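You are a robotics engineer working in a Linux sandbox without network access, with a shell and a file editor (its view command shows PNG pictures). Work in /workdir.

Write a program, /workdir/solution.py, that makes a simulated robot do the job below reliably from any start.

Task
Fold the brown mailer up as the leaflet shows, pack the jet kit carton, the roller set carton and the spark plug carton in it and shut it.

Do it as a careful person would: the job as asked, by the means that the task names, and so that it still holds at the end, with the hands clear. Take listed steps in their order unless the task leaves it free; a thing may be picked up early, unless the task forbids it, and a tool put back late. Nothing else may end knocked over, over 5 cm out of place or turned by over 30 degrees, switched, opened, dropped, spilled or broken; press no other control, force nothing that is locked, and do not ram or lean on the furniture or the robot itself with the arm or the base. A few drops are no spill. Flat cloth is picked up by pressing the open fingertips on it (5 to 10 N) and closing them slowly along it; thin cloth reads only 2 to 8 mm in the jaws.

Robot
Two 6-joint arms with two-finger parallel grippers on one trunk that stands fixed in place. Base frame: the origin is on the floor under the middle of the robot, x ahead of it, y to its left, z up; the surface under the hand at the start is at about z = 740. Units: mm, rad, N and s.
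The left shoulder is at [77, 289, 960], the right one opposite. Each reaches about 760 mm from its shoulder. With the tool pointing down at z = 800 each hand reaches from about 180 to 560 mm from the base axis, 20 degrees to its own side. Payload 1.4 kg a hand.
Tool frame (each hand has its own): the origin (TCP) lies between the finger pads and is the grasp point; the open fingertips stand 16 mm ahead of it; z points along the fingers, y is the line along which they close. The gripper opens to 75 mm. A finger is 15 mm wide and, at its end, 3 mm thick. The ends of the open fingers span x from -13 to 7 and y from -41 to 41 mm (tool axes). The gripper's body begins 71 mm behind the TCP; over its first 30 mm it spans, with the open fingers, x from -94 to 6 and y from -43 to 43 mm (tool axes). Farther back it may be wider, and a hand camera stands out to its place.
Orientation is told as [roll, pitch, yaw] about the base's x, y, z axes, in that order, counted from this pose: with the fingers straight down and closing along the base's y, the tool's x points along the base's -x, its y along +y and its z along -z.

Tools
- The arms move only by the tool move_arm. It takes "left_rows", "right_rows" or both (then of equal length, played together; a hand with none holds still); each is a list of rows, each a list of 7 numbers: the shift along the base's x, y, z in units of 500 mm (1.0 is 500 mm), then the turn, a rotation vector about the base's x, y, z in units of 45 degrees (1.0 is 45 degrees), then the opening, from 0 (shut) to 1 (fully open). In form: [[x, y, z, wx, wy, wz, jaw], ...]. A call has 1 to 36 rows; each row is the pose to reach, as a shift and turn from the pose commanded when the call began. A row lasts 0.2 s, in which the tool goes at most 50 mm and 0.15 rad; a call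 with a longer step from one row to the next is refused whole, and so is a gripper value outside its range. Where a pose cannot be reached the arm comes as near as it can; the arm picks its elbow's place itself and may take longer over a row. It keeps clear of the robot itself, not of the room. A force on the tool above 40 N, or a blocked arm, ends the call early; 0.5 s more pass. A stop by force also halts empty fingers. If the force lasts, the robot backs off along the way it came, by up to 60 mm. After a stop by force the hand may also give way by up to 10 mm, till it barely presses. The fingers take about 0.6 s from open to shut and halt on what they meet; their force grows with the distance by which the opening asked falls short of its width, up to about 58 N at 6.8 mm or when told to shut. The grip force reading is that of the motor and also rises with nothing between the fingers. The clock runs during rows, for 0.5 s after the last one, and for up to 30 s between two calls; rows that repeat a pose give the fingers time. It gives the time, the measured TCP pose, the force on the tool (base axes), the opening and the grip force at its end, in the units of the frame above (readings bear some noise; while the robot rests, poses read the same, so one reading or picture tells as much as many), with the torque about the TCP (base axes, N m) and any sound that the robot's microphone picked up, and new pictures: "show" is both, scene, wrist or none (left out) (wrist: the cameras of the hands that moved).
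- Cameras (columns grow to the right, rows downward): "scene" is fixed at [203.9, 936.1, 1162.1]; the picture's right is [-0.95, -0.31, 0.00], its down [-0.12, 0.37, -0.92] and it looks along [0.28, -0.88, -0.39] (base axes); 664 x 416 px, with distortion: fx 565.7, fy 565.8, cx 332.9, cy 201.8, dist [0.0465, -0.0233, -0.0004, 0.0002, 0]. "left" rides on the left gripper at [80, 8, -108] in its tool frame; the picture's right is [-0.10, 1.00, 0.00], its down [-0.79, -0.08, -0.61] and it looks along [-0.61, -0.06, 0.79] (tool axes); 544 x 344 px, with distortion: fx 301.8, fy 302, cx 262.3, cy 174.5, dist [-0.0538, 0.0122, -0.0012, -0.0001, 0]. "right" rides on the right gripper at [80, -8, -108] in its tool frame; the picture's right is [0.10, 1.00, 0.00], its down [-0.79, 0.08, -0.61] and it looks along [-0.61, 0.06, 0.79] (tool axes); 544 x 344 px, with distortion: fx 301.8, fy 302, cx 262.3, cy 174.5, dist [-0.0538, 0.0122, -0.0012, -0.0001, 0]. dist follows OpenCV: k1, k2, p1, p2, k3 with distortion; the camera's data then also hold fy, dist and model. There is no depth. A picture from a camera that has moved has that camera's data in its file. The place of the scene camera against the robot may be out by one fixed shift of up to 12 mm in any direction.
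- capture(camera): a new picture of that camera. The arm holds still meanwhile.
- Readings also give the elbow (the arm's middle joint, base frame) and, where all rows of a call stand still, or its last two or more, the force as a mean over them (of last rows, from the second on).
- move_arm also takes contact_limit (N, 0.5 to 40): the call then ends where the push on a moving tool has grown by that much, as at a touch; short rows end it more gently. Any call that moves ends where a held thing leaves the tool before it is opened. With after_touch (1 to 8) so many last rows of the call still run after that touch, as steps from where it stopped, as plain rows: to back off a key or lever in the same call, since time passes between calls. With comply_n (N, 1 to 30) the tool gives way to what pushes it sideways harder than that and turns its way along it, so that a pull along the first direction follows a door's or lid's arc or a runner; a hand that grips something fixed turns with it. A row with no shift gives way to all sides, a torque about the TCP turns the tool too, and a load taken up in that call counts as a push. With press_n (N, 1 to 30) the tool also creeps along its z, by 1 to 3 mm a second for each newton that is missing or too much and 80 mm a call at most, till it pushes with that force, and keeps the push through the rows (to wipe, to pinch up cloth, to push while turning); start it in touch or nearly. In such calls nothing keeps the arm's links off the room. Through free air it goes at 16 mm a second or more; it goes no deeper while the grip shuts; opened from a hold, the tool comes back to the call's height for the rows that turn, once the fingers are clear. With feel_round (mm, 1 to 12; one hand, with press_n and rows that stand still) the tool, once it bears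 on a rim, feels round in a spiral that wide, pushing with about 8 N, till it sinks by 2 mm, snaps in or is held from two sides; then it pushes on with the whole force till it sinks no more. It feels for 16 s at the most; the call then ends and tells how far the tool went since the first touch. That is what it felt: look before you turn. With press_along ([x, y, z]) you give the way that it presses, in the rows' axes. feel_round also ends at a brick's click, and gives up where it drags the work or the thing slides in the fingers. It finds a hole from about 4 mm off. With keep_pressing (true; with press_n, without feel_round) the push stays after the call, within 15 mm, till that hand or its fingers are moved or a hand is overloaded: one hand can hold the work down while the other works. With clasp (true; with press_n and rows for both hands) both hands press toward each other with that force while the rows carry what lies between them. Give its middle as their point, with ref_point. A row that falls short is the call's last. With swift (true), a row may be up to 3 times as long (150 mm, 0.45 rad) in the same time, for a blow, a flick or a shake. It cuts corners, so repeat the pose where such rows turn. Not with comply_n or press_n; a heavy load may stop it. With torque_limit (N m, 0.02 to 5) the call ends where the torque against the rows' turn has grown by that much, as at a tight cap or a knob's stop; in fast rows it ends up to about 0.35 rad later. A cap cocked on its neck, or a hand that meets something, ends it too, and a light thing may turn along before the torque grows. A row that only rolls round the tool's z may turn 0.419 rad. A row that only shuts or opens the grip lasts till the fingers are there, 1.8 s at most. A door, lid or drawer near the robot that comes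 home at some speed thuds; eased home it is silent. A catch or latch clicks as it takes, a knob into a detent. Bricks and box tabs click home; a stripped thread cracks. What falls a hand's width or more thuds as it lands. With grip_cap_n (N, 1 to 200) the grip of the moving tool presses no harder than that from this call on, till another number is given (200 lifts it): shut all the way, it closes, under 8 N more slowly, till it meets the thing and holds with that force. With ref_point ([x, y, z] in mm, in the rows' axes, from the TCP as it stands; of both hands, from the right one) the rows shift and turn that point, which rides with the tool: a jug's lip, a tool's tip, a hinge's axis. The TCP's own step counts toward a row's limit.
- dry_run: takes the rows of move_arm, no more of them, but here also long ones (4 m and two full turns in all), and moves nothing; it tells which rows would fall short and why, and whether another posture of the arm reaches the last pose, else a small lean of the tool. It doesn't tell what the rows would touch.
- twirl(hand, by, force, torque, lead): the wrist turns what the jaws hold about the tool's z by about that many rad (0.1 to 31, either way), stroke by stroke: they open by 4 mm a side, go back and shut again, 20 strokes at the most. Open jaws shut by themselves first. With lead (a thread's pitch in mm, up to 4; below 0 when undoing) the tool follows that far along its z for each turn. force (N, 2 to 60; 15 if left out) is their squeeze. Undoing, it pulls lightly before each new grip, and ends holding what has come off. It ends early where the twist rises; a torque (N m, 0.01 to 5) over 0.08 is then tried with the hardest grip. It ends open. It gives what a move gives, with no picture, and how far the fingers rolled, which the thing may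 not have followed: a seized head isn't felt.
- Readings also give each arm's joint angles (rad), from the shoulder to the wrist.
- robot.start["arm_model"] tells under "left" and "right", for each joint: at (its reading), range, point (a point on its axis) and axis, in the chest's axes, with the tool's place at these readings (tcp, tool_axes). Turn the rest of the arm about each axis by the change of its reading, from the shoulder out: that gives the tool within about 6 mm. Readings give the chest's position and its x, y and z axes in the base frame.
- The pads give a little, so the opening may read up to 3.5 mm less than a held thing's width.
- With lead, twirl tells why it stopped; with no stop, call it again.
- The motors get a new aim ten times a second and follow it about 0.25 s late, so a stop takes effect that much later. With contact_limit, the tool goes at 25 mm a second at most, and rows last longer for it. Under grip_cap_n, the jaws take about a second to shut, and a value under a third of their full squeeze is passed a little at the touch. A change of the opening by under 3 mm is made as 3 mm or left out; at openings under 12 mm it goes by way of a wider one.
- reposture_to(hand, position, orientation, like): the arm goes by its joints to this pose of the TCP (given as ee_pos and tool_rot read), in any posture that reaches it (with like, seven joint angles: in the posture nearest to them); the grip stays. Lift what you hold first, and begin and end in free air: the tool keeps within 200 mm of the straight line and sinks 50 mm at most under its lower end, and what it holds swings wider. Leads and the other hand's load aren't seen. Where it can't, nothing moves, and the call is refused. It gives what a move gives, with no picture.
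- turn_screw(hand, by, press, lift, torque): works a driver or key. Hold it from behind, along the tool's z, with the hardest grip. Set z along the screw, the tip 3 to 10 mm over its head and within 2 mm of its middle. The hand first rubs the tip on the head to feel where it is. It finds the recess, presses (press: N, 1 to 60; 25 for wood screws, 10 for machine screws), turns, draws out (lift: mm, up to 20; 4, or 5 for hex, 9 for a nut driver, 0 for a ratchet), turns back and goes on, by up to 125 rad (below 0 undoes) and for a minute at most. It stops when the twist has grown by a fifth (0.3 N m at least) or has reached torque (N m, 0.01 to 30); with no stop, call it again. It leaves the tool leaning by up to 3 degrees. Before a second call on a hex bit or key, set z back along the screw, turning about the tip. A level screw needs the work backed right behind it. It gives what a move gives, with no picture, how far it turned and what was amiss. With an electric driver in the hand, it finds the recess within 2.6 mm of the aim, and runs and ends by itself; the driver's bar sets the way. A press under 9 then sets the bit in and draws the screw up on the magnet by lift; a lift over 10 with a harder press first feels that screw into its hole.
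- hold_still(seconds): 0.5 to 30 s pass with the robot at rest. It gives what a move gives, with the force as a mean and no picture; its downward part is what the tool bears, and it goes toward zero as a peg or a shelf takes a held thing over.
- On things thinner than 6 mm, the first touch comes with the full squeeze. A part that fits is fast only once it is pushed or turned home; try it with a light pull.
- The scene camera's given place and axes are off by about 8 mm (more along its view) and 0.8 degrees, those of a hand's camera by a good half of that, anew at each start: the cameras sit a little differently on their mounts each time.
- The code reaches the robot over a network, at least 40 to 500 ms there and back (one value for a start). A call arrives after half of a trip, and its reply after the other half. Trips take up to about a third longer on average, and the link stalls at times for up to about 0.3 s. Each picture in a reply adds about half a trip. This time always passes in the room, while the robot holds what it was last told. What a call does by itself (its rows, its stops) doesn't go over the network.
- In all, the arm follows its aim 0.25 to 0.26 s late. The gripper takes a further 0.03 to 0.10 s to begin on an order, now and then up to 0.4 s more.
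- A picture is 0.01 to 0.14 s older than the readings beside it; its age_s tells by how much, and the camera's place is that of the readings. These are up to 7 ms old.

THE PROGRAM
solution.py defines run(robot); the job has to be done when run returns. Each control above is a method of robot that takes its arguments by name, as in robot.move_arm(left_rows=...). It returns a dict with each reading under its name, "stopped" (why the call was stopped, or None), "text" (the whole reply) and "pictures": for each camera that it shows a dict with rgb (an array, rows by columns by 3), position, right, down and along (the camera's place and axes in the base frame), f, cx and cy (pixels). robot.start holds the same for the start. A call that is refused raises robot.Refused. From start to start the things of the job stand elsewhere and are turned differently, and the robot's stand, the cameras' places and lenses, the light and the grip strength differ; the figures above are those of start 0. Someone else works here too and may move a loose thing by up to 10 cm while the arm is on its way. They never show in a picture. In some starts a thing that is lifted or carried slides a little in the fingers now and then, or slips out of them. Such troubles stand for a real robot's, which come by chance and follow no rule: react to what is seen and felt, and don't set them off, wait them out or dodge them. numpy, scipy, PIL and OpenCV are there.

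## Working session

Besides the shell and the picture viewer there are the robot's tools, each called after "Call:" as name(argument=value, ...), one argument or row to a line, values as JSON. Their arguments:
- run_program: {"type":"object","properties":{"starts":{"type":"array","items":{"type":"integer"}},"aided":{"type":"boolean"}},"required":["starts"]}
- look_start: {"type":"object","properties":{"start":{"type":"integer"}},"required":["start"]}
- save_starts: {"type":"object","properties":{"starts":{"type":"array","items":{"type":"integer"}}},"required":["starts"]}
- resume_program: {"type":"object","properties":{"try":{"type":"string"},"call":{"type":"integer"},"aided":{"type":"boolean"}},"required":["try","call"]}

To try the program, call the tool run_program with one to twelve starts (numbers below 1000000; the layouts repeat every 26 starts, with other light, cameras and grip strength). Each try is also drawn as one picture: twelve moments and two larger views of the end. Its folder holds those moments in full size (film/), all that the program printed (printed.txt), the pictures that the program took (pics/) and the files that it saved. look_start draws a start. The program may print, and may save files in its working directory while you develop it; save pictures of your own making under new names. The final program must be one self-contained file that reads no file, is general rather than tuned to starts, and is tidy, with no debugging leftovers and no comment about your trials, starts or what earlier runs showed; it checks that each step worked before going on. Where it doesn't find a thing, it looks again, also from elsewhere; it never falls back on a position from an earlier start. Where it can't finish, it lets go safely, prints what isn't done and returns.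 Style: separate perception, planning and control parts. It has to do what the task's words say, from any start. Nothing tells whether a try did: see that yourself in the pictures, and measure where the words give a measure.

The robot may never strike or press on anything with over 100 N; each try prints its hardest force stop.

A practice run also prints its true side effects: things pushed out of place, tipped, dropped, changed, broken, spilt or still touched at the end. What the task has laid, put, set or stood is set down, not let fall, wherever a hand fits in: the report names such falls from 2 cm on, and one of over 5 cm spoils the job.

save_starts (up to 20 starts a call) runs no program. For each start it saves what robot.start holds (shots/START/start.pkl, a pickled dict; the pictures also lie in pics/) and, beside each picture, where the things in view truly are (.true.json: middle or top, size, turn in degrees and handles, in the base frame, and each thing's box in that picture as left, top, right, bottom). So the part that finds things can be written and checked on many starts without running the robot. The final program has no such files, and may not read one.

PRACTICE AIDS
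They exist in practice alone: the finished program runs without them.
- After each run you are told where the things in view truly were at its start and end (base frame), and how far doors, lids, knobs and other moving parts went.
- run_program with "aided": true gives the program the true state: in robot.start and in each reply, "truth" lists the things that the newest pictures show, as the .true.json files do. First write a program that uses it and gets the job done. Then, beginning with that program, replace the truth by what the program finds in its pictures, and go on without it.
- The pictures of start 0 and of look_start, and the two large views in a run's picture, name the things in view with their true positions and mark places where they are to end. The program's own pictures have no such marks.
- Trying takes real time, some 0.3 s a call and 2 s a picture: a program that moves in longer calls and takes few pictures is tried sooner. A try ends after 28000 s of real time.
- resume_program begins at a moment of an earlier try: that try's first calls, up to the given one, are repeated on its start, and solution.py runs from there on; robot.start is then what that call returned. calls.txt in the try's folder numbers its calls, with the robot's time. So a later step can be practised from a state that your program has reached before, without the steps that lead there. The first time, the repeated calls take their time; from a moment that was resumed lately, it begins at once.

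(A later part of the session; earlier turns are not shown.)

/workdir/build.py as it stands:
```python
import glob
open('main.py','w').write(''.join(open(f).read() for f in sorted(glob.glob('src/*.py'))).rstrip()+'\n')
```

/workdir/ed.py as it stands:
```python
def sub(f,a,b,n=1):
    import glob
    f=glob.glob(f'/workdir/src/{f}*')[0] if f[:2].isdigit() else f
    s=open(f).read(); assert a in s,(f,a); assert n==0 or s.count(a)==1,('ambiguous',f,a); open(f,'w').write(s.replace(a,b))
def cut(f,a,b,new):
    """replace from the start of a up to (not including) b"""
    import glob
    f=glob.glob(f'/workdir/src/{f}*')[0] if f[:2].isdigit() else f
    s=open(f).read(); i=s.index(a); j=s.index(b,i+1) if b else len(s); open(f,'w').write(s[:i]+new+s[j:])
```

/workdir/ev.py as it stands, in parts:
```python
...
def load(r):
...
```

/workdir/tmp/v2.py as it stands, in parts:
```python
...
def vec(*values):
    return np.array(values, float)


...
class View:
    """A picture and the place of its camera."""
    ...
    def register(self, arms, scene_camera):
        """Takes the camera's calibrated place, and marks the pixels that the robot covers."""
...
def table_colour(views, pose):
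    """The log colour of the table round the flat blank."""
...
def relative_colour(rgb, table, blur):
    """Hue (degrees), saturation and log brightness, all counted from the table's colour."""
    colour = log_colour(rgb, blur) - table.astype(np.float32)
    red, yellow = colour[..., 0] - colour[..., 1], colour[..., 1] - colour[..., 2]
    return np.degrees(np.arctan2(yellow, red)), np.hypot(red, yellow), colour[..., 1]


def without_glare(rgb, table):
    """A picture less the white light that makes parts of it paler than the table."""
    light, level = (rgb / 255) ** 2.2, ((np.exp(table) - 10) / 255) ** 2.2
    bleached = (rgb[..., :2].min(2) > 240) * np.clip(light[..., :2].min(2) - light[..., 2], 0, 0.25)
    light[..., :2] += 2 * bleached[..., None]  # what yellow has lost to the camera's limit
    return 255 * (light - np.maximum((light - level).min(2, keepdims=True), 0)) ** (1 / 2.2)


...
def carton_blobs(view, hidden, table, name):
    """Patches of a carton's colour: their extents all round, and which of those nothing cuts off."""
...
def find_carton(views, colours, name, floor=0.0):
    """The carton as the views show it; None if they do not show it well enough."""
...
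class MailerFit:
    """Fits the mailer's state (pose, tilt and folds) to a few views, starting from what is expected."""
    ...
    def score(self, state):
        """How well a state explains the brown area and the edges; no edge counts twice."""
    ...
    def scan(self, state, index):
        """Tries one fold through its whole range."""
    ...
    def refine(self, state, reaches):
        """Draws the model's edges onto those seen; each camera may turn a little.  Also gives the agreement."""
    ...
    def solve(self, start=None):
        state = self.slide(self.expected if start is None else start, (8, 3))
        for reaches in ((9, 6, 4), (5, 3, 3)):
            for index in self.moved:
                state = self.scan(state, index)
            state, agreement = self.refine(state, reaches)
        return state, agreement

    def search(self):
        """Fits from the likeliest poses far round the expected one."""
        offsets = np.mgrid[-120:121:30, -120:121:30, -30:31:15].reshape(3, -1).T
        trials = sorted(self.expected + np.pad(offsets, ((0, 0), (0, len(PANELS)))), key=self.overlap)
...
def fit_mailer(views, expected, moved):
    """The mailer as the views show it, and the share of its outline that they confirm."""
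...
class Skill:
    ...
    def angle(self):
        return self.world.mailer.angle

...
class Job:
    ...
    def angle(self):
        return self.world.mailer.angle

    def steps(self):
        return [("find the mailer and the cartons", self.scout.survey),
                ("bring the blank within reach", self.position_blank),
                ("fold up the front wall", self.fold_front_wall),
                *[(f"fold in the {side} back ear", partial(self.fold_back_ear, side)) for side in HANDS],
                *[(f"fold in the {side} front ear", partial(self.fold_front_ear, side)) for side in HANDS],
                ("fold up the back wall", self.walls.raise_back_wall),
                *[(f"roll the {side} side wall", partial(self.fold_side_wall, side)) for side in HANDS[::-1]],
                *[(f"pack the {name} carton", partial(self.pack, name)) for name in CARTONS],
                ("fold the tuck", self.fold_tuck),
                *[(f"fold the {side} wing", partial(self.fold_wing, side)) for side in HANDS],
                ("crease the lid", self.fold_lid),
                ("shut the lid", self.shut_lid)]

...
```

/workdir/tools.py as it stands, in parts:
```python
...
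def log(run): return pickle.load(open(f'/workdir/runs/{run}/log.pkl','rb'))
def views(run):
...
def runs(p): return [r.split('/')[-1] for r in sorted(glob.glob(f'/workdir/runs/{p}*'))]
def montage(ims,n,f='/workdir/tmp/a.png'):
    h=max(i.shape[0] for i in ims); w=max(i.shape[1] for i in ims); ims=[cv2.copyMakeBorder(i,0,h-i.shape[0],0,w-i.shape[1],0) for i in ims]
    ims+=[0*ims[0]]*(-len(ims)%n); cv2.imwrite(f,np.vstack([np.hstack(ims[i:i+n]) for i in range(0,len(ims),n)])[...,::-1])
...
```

```bash
cd /workdir && cat > t36.py <<'E'
"""final looks: score against lid angle"""
from tools import *
import harness as H
from builtins import print
A=(72,76,80,83,86,88,90,92,94,97)
print(A)
for r in (runs('066')+runs('067')+runs('070')+runs('071'))[int(sys.argv[1])::2]:
    try: L=log(r)
    except Exception: continue
    K=[k for k in L.get('looks',[]) if k['step']=='shut the lid' and k['moved']==('lid','tuck')][:1]
    if not K: continue
    k=K[0]; V=[v.register(L['arms'],L['scene']) for v in views(r) if v.d['call'] in k['calls']]
    pickle.dump(([dict(v.__dict__,d=None) for v in V],k),open(f'tmp/fin_{r}.pkl','wb'))
    f=MailerFit(V,k['prior'],()); g=k['got']; s=np.r_[g.pose,g.tilt,list(g.angle.values())[1:]]; i=f.NAMES.index('lid'); j=f.NAMES.index('tuck'); sc=[]
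    f.spread[[i,j]]=100
    for a in A:
        s[i],s[j]=a,180-a+(a-91)*0.2; sc.append(f.score(s))
    sc=np.array(sc); print(r[:3],r[9:],'true %.0f got %.0f tuck %.0f tilt %.0f'%(k['true'].angle['lid'],g.angle['lid'],g.angle['tuck'],g.tilt),(sc-sc.max()).round().astype(int))
E
python3 t36.py 0 > tmp/o0.txt & python3 t36.py 1 > tmp/o1.txt; wait; cat tmp/o0.txt tmp/o1.txt
```

```text
(72, 76, 80, 83, 86, 88, 90, 92, 94, 97)
066 163 true 91 got 90 tuck 86 tilt 0 [-74 -54 -38 -30 -23 -18 -12   0 -10 -24]
066 166 true 91 got 90 tuck 105 tilt 1 [-117 -100  -77  -59  -42  -14    0   -9   -1   -6]
067 187 true 91 got 89 tuck 87 tilt 0 [-81 -66 -48 -37 -30 -21 -12   0  -4 -17]
067 193 true 91 got 90 tuck 86 tilt 0 [-66 -59 -45 -35 -24 -11  -8   0  -3 -11]
067 197 true 91 got 90 tuck 86 tilt 0 [-95 -77 -59 -46 -40 -22 -10  -5   0 -16]
067 200 true 91 got 96 tuck 89 tilt 0 [-76 -58 -49 -40 -37 -26 -22   0 -10 -17]
067 202 true 91 got 90 tuck 83 tilt -0 [-83 -70 -51 -38 -32 -25 -19   0  -3  -9]
070 237 true 91 got 97 tuck 90 tilt -0 [-74 -61 -44 -35 -25 -16 -14  -1   0  -3]
070 245 true 91 got 97 tuck 90 tilt 1 [-70 -56 -41 -33 -31 -19 -17   0  -2 -14]
070 265 true 91 got 87 tuck 87 tilt 0 [-71 -58 -39 -26 -23 -17  -6   0   0 -10]
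070 283 true 91 got 96 tuck 83 tilt 0 [-63 -53 -33 -28 -25 -16 -11  -5   0  -7]
070 326 true 91 got 90 tuck 86 tilt -0 [-65 -59 -41 -32 -31 -19 -21   0 -11 -18]
070 336 true 91 got 97 tuck 89 tilt -0 [-61 -48 -40 -36 -29 -19 -12  -4   0 -10]
071 234 true 92 got 90 tuck 86 tilt 0 [-77 -60 -49 -37 -31 -23  -8  -4   0  -1]
071 238 true 91 got 96 tuck 90 tilt 0 [-61 -49 -41 -33 -31 -18 -11  -6   0 -14]
071 241 true 91 got 90 tuck 87 tilt 0 [-82 -66 -51 -39 -32 -22 -19  -1   0 -13]
071 243 true 82 got 83 tuck 104 tilt 1 [-74 -67 -49   0 -20 -40 -36 -37 -39 -48]
071 247 true 91 got 91 tuck 94 tilt 1 [-67 -56 -44 -34 -28 -21 -15 -12   0 -18]
071 302 true 78 got 80 tuck 106 tilt 2 [-46 -31   0 -22 -46 -47 -43 -29 -27 -37]
(72, 76, 80, 83, 86, 88, 90, 92, 94, 97)
066 162 true 91 got 96 tuck 88 tilt -0 [-67 -51 -41 -33 -26 -19 -14  -2   0 -11]
066 164 true 91 got 90 tuck 87 tilt 1 [-80 -65 -48 -36 -32 -18  -8 -13   0 -16]
067 192 true 91 got 89 tuck 87 tilt 0 [-89 -77 -56 -38 -31 -13  -8   0  -7 -15]
067 194 true 91 got 97 tuck 93 tilt -0 [-69 -53 -37 -29 -26 -17 -13  -3   0  -8]
067 199 true 91 got 97 tuck 90 tilt 0 [-53 -43 -31 -30 -27 -18 -15   0  -1 -13]
067 201 true 91 got 90 tuck 87 tilt 0 [-79 -64 -47 -35 -26 -18 -13  -5   0  -6]
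067 203 true 91 got 90 tuck 100 tilt 0 [-82 -66 -47 -39 -34 -22 -20  -2   0  -9]
067 207 true 91 got 90 tuck 86 tilt 1 [-88 -71 -53 -43 -34 -24 -20 -12   0 -17]
070 243 true 82 got 83 tuck 105 tilt 0 [-63 -57 -20   0 -38 -37 -31 -35 -43 -56]
070 251 true 91 got 91 tuck 95 tilt 1 [-63 -50 -39 -27 -15  -9  -3  -1   0  -9]
070 270 true 92 got 89 tuck 104 tilt 0 [-98 -79 -60 -46 -36 -10   0  -1  -9  -8]
070 308 true 91 got 97 tuck 90 tilt 0 [-63 -44 -35 -33 -28 -17 -20  -1   0 -12]
070 334 true 91 got 97 tuck 90 tilt -0 [-61 -49 -35 -32 -36 -28 -24   0  -7 -13]
070 340 true 91 got 91 tuck 93 tilt 1 [-81 -60 -45 -35 -30 -24 -16 -16   0 -15]
071 240 true 92 got 90 tuck 86 tilt 0 [-65 -54 -45 -35 -30 -27 -18   0   0  -7]
071 242 true 91 got 90 tuck 87 tilt 0 [-75 -56 -40 -33 -24 -16  -7  -3   0  -5]
071 246 true 91 got 97 tuck 90 tilt 1 [-67 -57 -44 -33 -29 -18 -12  -9   0 -11]
071 249 true 92 got 91 tuck 82 tilt 1 [-80 -61 -48 -36 -35 -26 -17 -16   0 -13]
071 305 true 84 got 84 tuck 88 tilt 0 [-64 -47 -31 -17   0  -2  -9  -3  -7 -14]
```

```bash
cd /workdir && cat > tmp/e.py <<'E'
from ed import *
sub('40','''            state, agreement = self.refine(state, reaches)
        return state, agreement
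''','''            state, agreement = self.refine(state, reaches)
        lid = self.NAMES.index("lid")
        if lid in self.moved and state[lid] > 75:  # its edges lie so near the walls' that refining mixes them up
            state = self.scan(state, lid)
        return state, agreement
''')
sub('90','< 176:','< 177.5:')
E
PYTHONPATH=. python3 tmp/e.py && python3 build.py && cat > t37.py <<'E'
from tools import *
import harness as H
from builtins import print
rng=np.random.default_rng(0)
for f in sorted(glob.glob('tmp/fin_*.pkl'))[int(sys.argv[1])::2]:
    D,k=pickle.load(open(f,'rb')); V=[]
    for d in D: v=View.__new__(View); v.__dict__.update(d); V.append(v)
    o=[]
    for i in range(4):
        p=copy.deepcopy(k['prior']); p.pose=p.pose+(i>0)*rng.normal(size=3)*[5,5,1.5]
        m,a=fit_mailer(V,p,k['moved']); o.append(m.angle['lid']+m.angle['back wall'])
    print('%s %.0f:'%(f[-7:-4],k['true'].angle['lid']),*['%.0f'%x for x in o],end=' | ')
E
python3 t37.py 0 > tmp/o0.txt & python3 t37.py 1 > tmp/o1.txt; wait; cat tmp/o0.txt tmp/o1.txt
```

```text
162 91: 183 183 183 183 | 164 91: 183 183 183 183 | 187 91: 183 183 183 183 | 193 91: 183 183 183 183 | 197 91: 183 183 183 183 | 200 91: 183 183 183 183 | 202 91: 183 183 183 183 | 207 91: 183 183 183 183 | 243 82: 171 171 172 171 | 251 91: 183 183 183 183 | 270 92: 179 179 179 179 | 308 91: 183 183 183 183 | 334 91: 183 183 183 183 | 340 91: 183 183 183 183 | 238 91: 183 183 183 183 | 241 91: 183 183 183 183 | 243 82: 173 173 173 173 | 247 91: 183 183 183 183 | 302 78: 171 171 171 171 | 163 91: 183 183 183 183 | 166 91: 180 180 180 180 | 192 91: 183 183 183 183 | 194 91: 183 183 183 183 | 199 91: 183 183 183 183 | 201 91: 183 183 183 183 | 203 91: 183 183 183 183 | 237 91: 183 183 183 183 | 245 91: 183 183 183 183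 | 265 91: 183 183 183 183 | 283 91: 183 183 183 183 | 326 91: 183 183 183 183 | 336 91: 183 183 183 183 | 234 92: 183 183 183 183 | 240 92: 183 183 183 183 | 242 91: 183 180 183 183 | 246 91: 183 183 183 183 | 249 92: 183 183 183 183 | 305 84: 177 177 177 177 | 
```

```bash
cd /workdir && cat > t38.py <<'E'
"""yellow carton in the pictures of a plain run"""
from tools import *
import json
def load(run,n):
    f=glob.glob(f'runs/{run}/pics/{n}_*.png')[0]; d=json.load(open(f[:-3]+'json')); d['rgb']=cv2.imread(f)[...,::-1].copy(); cam=f.split('_')[-1][:-4]
    return View(cam,{'pictures':{cam:d}}),d['rgb']
if __name__=='__main__':
    run='073_start367'
    early=[load(run,f.split('/')[-1].split('_')[0])[0] for f in sorted(glob.glob(f'runs/{run}/pics/*_right.png'))[2:10]]
    col=table_colour(early,vec(340,-64,-4)); print(np.exp(col)-10); ims=[]
    for n,pts in ((473,[(270,60),(255,90),(252,130),(270,168)]),(485,[(290,10),(270,50),(258,30)]),(490,[(255,65),(280,135)])):
        v,raw=load(run,n); g=without_glare(v.rgb,col); h,s,b=relative_colour(g,col,1.0)
        for x,y in pts: print(n,raw[y,x],v.rgb[y,x],g[y,x].round(),'hue %.0f sat %.2f'%(h[y,x],s[y,x]))
        B=carton_blobs(v,v.hidden,col,'spark plug'); c=find_carton([v],{'right':col},'spark plug'); print([(b.centre,round(b.vividness,2),b.whole.sum()) for b in B],c and (c.pose,c.size))
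        im=v.rgb.copy(); im[(s>.27)&(h>63)&(h<100)]=(255,0,0); ims.append(im[:200,170:370])
    montage(ims,3)
E
python3 t38.py
```

```text
[103.9 109.3 100.9]
473 [90 69 14] [85 69 15] [85. 69. 15.] hue 78 sat 1.11
473 [237 223 147] [225 222 156] [194. 191. 101.] hue 82 sat 0.52
473 [239 230 167] [227 229 177] [179. 181. 101.] hue 87 sat 0.47
473 [241 238 202] [228 237 214] [131. 148. 101.] hue 100 sat 0.30
[(array([ 250.8, -440.8], dtype=float32), np.float64(0.57), np.int64(36))] (array([ 248.5, -437.8,  116. ]), (84, 24, 21))
485 [235 226 186] [220 222 203] [135. 139. 101.] hue 81 sat 0.18
485 [217 208 189] [203 204 207] [107. 109. 115.] hue -97 sat 0.14
485 [243 238 204] [227 233 223] [111. 124. 101.] hue 114 sat 0.14
[] None
490 [244 241 189] [238 242 193] [177. 183. 101.] hue 87 sat 0.55
490 [245 238 128] [239 239 131] [226. 226. 101.] hue 86 sat 0.68
[(array([ 249.4, -422.5], dtype=float32), np.float64(0.65), np.int64(36))] (array([ 250.5, -423.3,  115.9]), (84, 24, 21))
```

```bash
cd /workdir && ls && wc -l src/*.py && cmp solution.py tmp/v2.py && echo same
```

```text
__pycache__
build.py
cal.py
det.py
dev.py
ed.py
ev.py
film.py
g1.py
g2.py
g3.py
g4.py
geo.py
harness.py
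jumps.py
main.py
mock.py
mockall.sh
mv.py
ov.py
ov.sh
pics
pk.py
plot.py
runs
shots
solution.py
src
start0
steps.py
t1.py
t10.py
t11.py
t12.py
t13.py
t14.py
t15.py
t16.py
t17.py
t18.py
t19.py
t2.py
t20.py
t21.py
t22.py
t23.py
t24.py
t25.py
t26.py
t27.py
t28.py
t29.py
t3.py
t30.py
t31.py
t32.py
t33.py
t34.py
t35.py
t36.py
t37.py
t38.py
t4.py
t5.py
t6.py
t7.py
t8.py
t9.py
tab.py
tmp
tools.py
vis.py
vw.py
x.py
   118 src/10_head.py
   198 src/20_arm.py
   101 src/25_things.py
   217 src/30_view.py
   197 src/35_table.py
   213 src/40_fit.py
   269 src/50_plan.py
   248 src/60_control.py
   177 src/70_look.py
   371 src/80_walls.py
   294 src/85_pack.py
   174 src/90_job.py
  2577 total
same
```

```bash
cd /workdir && cat src/85_pack.py
```

```text
class Packer(Skill):
    """Moves cartons about the table and into the box."""

    GRIP_FORCE = 10
    PITCHES = (30, 35, 25)  # at these a hand fits between the front wall and the raised lid

    def middle(self, carton):
        """The middle of a carton's top in the mailer's frame."""
        return unplace(self.world.mailer.pose, place(carton.pose, UP * (carton.floor + carton.size[2])))

    def in_box(self, carton):
        return (np.abs(self.middle(carton)[:2]) < (61, 100)).all()

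    def way_home(self, carton):
        """The shift that would take a carton to its place in the box."""
        return (vec(2, 52 * CARTONS[carton.name].slot, 0) - self.middle(carton)) * [1, 1, 0]

    def pick_up(self, name, grip):
        """Takes a carton after a last close look at it."""
        scout, motion, carton, hand = self.scout, self.motion, self.world.cartons[name], grip.hand
        way = Way(*grip.on(carton), FULL_GAP, 0 * UP)
        scout.park([OTHER[hand]])
        motion.hands[hand].use(FINGERTIP)
        motion.reach({hand: way.backed(30).shifted(0, 0, 70)})
        motion.move({hand: [way.backed(10).shifted(0, 0, 40)]})
        seen = find_carton([scout.capture(hand)], scout.colours, name, carton.floor)
        if seen:
            seen.pose[2] = carton.pose[2] + wrap(seen.pose[2] - carton.pose[2], 180)
        if not seen or np.abs(seen.pose - carton.pose).max() > 20:
            motion.move({hand: [way.backed(30).shifted(0, 0, 80)]})
            self.world.cartons[name] = seen or scout.search_carton(name)
            raise Trouble(f"the {name} carton has moved")
        self.world.cartons[name] = seen
        way = Way(*grip.on(seen), min(seen.size[1] + 22, FULL_GAP), 0 * UP)
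        motion.move({hand: [way.shifted(0, 0, 28), way]}, step=14)
        motion.move({hand: [way.opened(0)] * 4}, grip_cap_n=self.GRIP_FORCE)
        if abs(motion.opening(hand) - seen.size[1]) > 6:
            self.world.missed_grips.append((name, grip))
            raise Trouble(f"the hand missed the {name} carton")

    @contextmanager
    def carrying(self, name, hand):
        """Lifts a gripped carton, watches for its slipping out, and notes where the hand last had it."""
        motion = self.motion
        motion.carrying = True
        try:
            motion.move({hand: [motion.hands[hand].goal.shifted(0, 0, 30)]}, step=15)
            yield
        finally:
            motion.carrying = False
            at, axes = motion.where(hand)[:2]
            pose = np.r_[at[:2], np.degrees(np.arctan2(-axes[0, 1], axes[1, 1]))]
            self.world.cartons[name] = self.world.cartons[name]._replace(pose=pose)

    def drag(self, hand, path):
        """Comes down on a carton under the start of a level path, and drags it along with the fingertips."""
        motion = self.motion
        motion.reach({hand: path[0].backed(30).shifted(0, 0, 35)})
        motion.move({hand: path[:1]}, step=20)
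        motion.lower(hand, step=4, firmness=6)
        path = [way.shifted(0, 0, motion.where(hand).at[2] - way.at[2]) for way in path]
        motion.sweep({hand: [way.pushing(0, 0, -4) for way in path]}, limit=3)
        motion.move({hand: [path[-1], path[-1].backed(30).shifted(0, 0, 75)]}, step=20)

    def draw_out(self, name):
        """Draws a carton away from a wall, or in from afar."""
        carton = self.world.cartons[name]
        pull = easiest_pull(self.motion.arms, self.world, carton)
        if pull:
            hand, axes, shift = pull
            above = place(carton.pose, (carton.size[2] + 14) * UP) - 3 * unit(shift)
            self.scout.park([OTHER[hand]])
            self.motion.hands[hand].use(FINGERTIP)
            self.drag(hand, [Way(at, axes, 0, 0 * UP) for at in np.linspace(above, above + shift, 9)])
            self.world.cartons[name] = carton._replace(pose=carton.pose + shift)
            self.world.cartons[name] = self.scout.search_carton(name)

    def any_grips(self, name):
        return easiest_grips(self.motion.arms, self.world, self.world.cartons[name], (30, 15, 45, 0, 55, -15), True)

    def set_aside(self, name, keep_clear):
        """Moves a carton to a free, handy place."""
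        if self.any_grips(name)[0][0] > 25:
            self.draw_out(name)
        scout, motion, carton = self.scout, self.motion, self.world.cartons[name]
        others = [other.footprint() for other in self.world.cartons.values() if other is not carton]
        for cost, grip in self.any_grips(name):
            spot = free_spot(motion.arms, self.world, carton, keep_clear + others, grip)
            if spot and cost < 40:
                break
        else:
            raise Trouble(f"no hand can move the {name} carton to a free place")
        hand, down = grip.hand, Way(*grip.on(spot), 0, 0 * UP)
        self.pick_up(name, grip)
        with self.carrying(name, hand):
            motion.reach({hand: down.shifted(0, 0, 36)})
            motion.move({hand: [down, down.pushing(0, 0, -2)]}, step=8)
        free = down.opened(min(spot.size[1] + 20, FULL_GAP))
        motion.move({hand: [free] * 3 + [free.shifted(0, 0, 30), free.backed(10).shifted(0, 0, 45)]}, grip_cap_n=200)
        self.world.cartons[name] = find_carton([scout.capture(hand)], scout.colours, name) or scout.search_carton(name)

    def pack(self, name):
        """Sets a carton down in the box and nudges it to its side."""
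        cost, grip = easiest_grips(self.motion.arms, self.world, self.world.cartons[name], self.PITCHES)[0]
        if cost > 2.5:
            self.set_aside(name, [footprint(self.world.mailer.pose)])
            _, grip = easiest_grips(self.motion.arms, self.world, self.world.cartons[name], self.PITCHES)[0]
        self.pick_up(name, grip)
        hand = grip.hand
        stance = self.stance(hand)
        width = self.world.cartons[name].size[1]
        slot = -SIGN[hand] * CARTONS[name].slot
        down = Way(vec(3, 36 * slot, CARD + 5), hand_axes(0, -grip.pitch), 0)
        with self.carrying(name, hand):
            stance.reach(down._replace(at=vec(-15, -190, 45)))
            stance.move([down._replace(at=vec(-15, -175, 100)), down.shifted(-8, 0, 92), down.shifted(0, 0, 70)])
            stance.move([down, down.pushing(0, 0, -2)], step=10)
        free = down.opened(width + 8)
        stance.move([free] * 3, grip_cap_n=200)
        if slot:
            free = Way(down.at + vec(0, 19 * slot, 7), rot_x(12 * slot) @ down.axes, free.gap)
            stance.move([free.pushing(0, 0.5 * slot, 0), free.shifted(0, -4 * slot, 0)], step=4)
            free = free.shifted(0, -4 * slot, 0)
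        stance.move([free.shifted(0, -5 * slot, 25), free.shifted(-15, -15 * slot, 110)], step=20)

    def settle(self, carton):
        """Slides a carton that lies askew in the box toward its place, with the fingertips on its top."""
        stance = self.stance("left" if self.middle(carton)[1] > 0 else "right")
        start, shift = stance.mirror @ self.middle(carton), stance.mirror @ self.way_home(carton)

        def finger(at):
            u, v = np.clip(at[:2], (-16, -74), (14, 74))
            return Way(vec(u, v, at[2]), hand_axes(0, -30, -v / 7), 0)

        above = np.r_[start[:2], max(62, start[2] + 12)]
        with self.held_down(stance):
            self.drag(stance.worker, [stance.to_base(finger(at)) for at in np.linspace(above, above + shift, 6)])


def toward_lid(angle):
    """The direction of a panel that hangs on the upright back wall, folded by angle in all."""
    return vec(-sind(angle), 0, cosd(angle))


class LidCloser(Skill):
    """Creases the lid's tuck and wings and shuts the lid."""

    LID = 119.5

    def hinge(self, v):
        """A point on the lid's hinge."""
        return on_flap((61.5, v), -FRONT, 73.2, self.angle["back wall"])[0]

    def lid_lean(self):
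        return self.angle["lid"] + self.angle["back wall"] - 90

    @staticmethod
    def on_front_wall(gap, height=50):
        return Way(vec(-61.5 - 0.035 * height, 62 + 0.4 * (height - 50), height), hand_axes(-90, 0, 22), gap)

    def grip_front_wall(self, stance):
        stance.reach(hold=self.on_front_wall(38, 125))
        stance.move(hold=[self.on_front_wall(38)], step=20)
        stance.move(hold=[self.on_front_wall(0)] * 4 + [self.on_front_wall(0).pushing(0, 0, -14)])
        self.check_grip(stance.holder, "front wall")

    def release_front_wall(self, stance):
        stance.move(hold=[self.on_front_wall(0), *[self.on_front_wall(38)] * 4, self.on_front_wall(38, 125)], step=20)
        stance.move(hold=[self.on_front_wall(38, 150).shifted(-10, 90, 0)])

    def centre_box(self):
        """Slides the box by its front wall to where both hands reach it well."""
        start = self.world.mailer.pose
        end = box_pose(self.world.table, start)
        if (np.abs(end - start) < vec(12, 18, 5)).all():
            return
        self.grip_front_wall(self.stance("right"))
        self.slide_box("left", end)
        self.release_front_wall(self.stance("right"))
        self.scout.look()

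    def lid_stance(self):
        """The left hand holds the box, unless its side wall stands beyond the table's edge."""
        supported = self.world.table.depth(place(self.world.mailer.pose, vec(-10, 103, 0))) > 15
        return self.stance("right" if supported else "left")

    def crease_tuck(self, top):
        """Grips the tuck and turns it about its crease, leaning the lid back as it goes."""
        stance = self.stance("right")
        start = vec(self.lid_lean(), self.angle["tuck"])

        def on_tuck(lid, tuck, gap=0, force=0.0):
            at = self.hinge(-52) + self.LID * toward_lid(lid) + 30 * toward_lid(lid + tuck)
            return Way(at, rot_y(-lid - tuck) @ hand_axes(90, 0, -45), gap, -force * toward_lid(lid + 90))

        self.grip_front_wall(stance)
        stance.reach(on_tuck(*start, 45).backed(95))
        stance.move([on_tuck(*start, 45)], step=25)
        stance.move([on_tuck(*start)] * 3)
        self.check_grip(stance.worker, "tuck")
        stance.move([on_tuck(*state, 0, 2.8) for state in np.linspace(start, (-30, top), 24)])
        self.motion.pause(6)
        stance.move([on_tuck(*state) for state in np.linspace((-30, top), (-12, 70), 8)])
        free = on_tuck(-12, 70, 38)
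        stance.move([free] * 4 + [free.backed(100)])
        self.release_front_wall(stance)

    def crease_wing(self, side, top):
        """Swings a wing round the lid's edge with one finger and pinches it against the lid."""
        stance, z = self.stance(side), 124
        hinge = self.hinge(0)
        u = hinge[0] - (z - hinge[2]) * np.tan(np.radians(self.lid_lean()))
        axes = hand_axes(-90, 0, -42)
        lever = 45 if self.angle[f"{side} wing"] < 15 else 39  # a fresh crease is stiffer

        def behind(angle):
            along, opening = vec(-sind(angle), -cosd(angle), 0), vec(cosd(angle), -sind(angle), 0)
            turned = rot_z(np.interp(angle, [0, 60], [15, 0])) @ axes
            give = np.interp(angle, [0, 15, 45, 70, 110], [0, 7, 7, 4, 0])  # the lid yields to the push
            at = (vec(u - give, -92.3, z + 7 * sind(angle) ** 2) + np.interp(angle, [35, 90], [lever, 38]) * along
                  + np.interp(angle, [45, 90], [6, 2]) * opening)
            gap = np.interp(angle, [0, 90, 135], [20, 65, 40])
            return Way(at + turned[:, 1] * gap / 2, turned, gap,
                       -opening * np.interp(angle, [40, 100, 135], [3.5, 2.5, 1]))

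        def astride(gap):
            return Way(vec(u + CARD / 2 - min(gap, 30) / 2, -55, z), axes, gap)

        self.grip_front_wall(stance)
        ready = behind(0).relaxed().shifted(18, 0, 0)
        stance.reach(ready._replace(at=vec(-10, -200, 140)))
        stance.move([ready.shifted(0, -50, 0), ready])
        for first in (0, 45, 90):
            stance.move([behind(angle) for angle in np.linspace(first, first + 45, 7)], step=8)
        stance.move([astride(gap) for gap in np.linspace(36, 4.6 + 0.6 * (180 - top), 7)])
        self.motion.pause(6)
        free = astride(FULL_GAP)
        stance.move([astride(gap) for gap in (20, 30, 45, 60)] + [free] * 2)
        stance.move([free.shifted(0, -75, 10), free.shifted(-50, -140, 60)], step=20)
        self.release_front_wall(stance)

    def crease_lid(self, top):
        """Bends the lid forward with the fingertips from behind."""
        stance, hinge = self.lid_stance(), self.hinge(-25)

        def behind(angle, force=0.0):
            at = hinge + 102 * toward_lid(angle) - np.interp(angle, [-12, 32], [18, 4]) * toward_lid(angle + 90)
            return Way(at, rot_y(-15) @ hand_axes(90, 0, -30), 0, force * toward_lid(angle + 90))

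        start = self.lid_lean()
        ready = behind(start).shifted(10, 0, 0)
        with self.held_down(stance):
            stance.reach(ready.shifted(-50, -130, 30))
            stance.move([ready.shifted(0, -90, 0), ready])
            stance.sweep([behind(angle, 2.5) for angle in np.linspace(start, top, 12)], limit=3)
            self.motion.pause(4)
            stance.move([behind(angle) for angle in np.linspace(top, 0.3 * top, 6)], step=12)
            stance.move([behind(0.3 * top).shifted(0, -30, 40), behind(0.3 * top).shifted(-40, -130, 40)])

    def shut(self):
        """Leads the tuck down behind the front wall with one finger, then presses the lid with the other."""
        stance, hinge = self.lid_stance(), self.hinge(-25)

        def on_tuck(lid, tuck):
            axes = rot_y(min(-3, 90 - lid - tuck / 2)) @ hand_axes(90, 0, -30)
            tuck_folding, lid_folding = toward_lid(lid + tuck + 90), toward_lid(lid + 90)
            at = hinge + self.LID * toward_lid(lid) + 40 * toward_lid(lid + tuck) - 2 * tuck_folding
            gap = ((at - hinge) @ lid_folding + CARD / 2) / (axes[:, 1] @ lid_folding)
            gap = np.clip(gap + np.interp(40 * toward_lid(lid + tuck) @ axes[:, 2], [8, 24], [22, 4]), 0, FULL_GAP)
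            tuck_force = 4 * np.clip((tuck - 59) / 42, 0, 1)
            lid_force = max(0, 170 - tuck_force * (40 + self.LID * cosd(tuck))) / 85 * (lid > 10)
            return Way(at - axes[:, 1] * gap / 2, axes, gap, tuck_force * tuck_folding + lid_force * lid_folding)

        def on_lid(lid, force):
            axes = rot_y(-12) @ hand_axes(90, 0, -30)
            return Way(hinge + radius * toward_lid(lid) + axes[:, 1] * 32, axes, 64, force * toward_lid(lid + 90))

        states = [(min(self.lid_lean(), 55), self.angle["tuck"])]
        states += [state for state in ((12, 85), (30, 100), (48, 112), (62, 112), (72, 106))
                   if state[0] > states[0][0] + 5]
        path = [on_tuck(*state) for a, b in zip(states, states[1:]) for state in np.linspace(a, b, 7)[1:]]
        radius = np.linalg.norm(path[-1].at - path[-1].axes[:, 1] * path[-1].gap / 2 - hinge)
        ready = on_tuck(*states[0]).relaxed().opened(64)
        with self.held_down(stance):
            stance.reach(ready.shifted(-20, -110, 40))
            stance.move([ready.shifted(0, -70, 40), ready.shifted(0, 0, 30)])
            stance.sweep(path, stride=2, tolerance=14)
            self.check_hold(stance)
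            stance.sweep([on_lid(lid, 2.5) for lid in np.linspace(72, 88, 6)], stride=1, tolerance=16)
            stance.move([on_lid(90, 4)] * 3 + [on_lid(90, 8)] * 2, step=6)
            self.motion.pause(6)
            stance.move([on_lid(90, 0), on_lid(90, 0).shifted(-20, -40, 110)], step=10)
```

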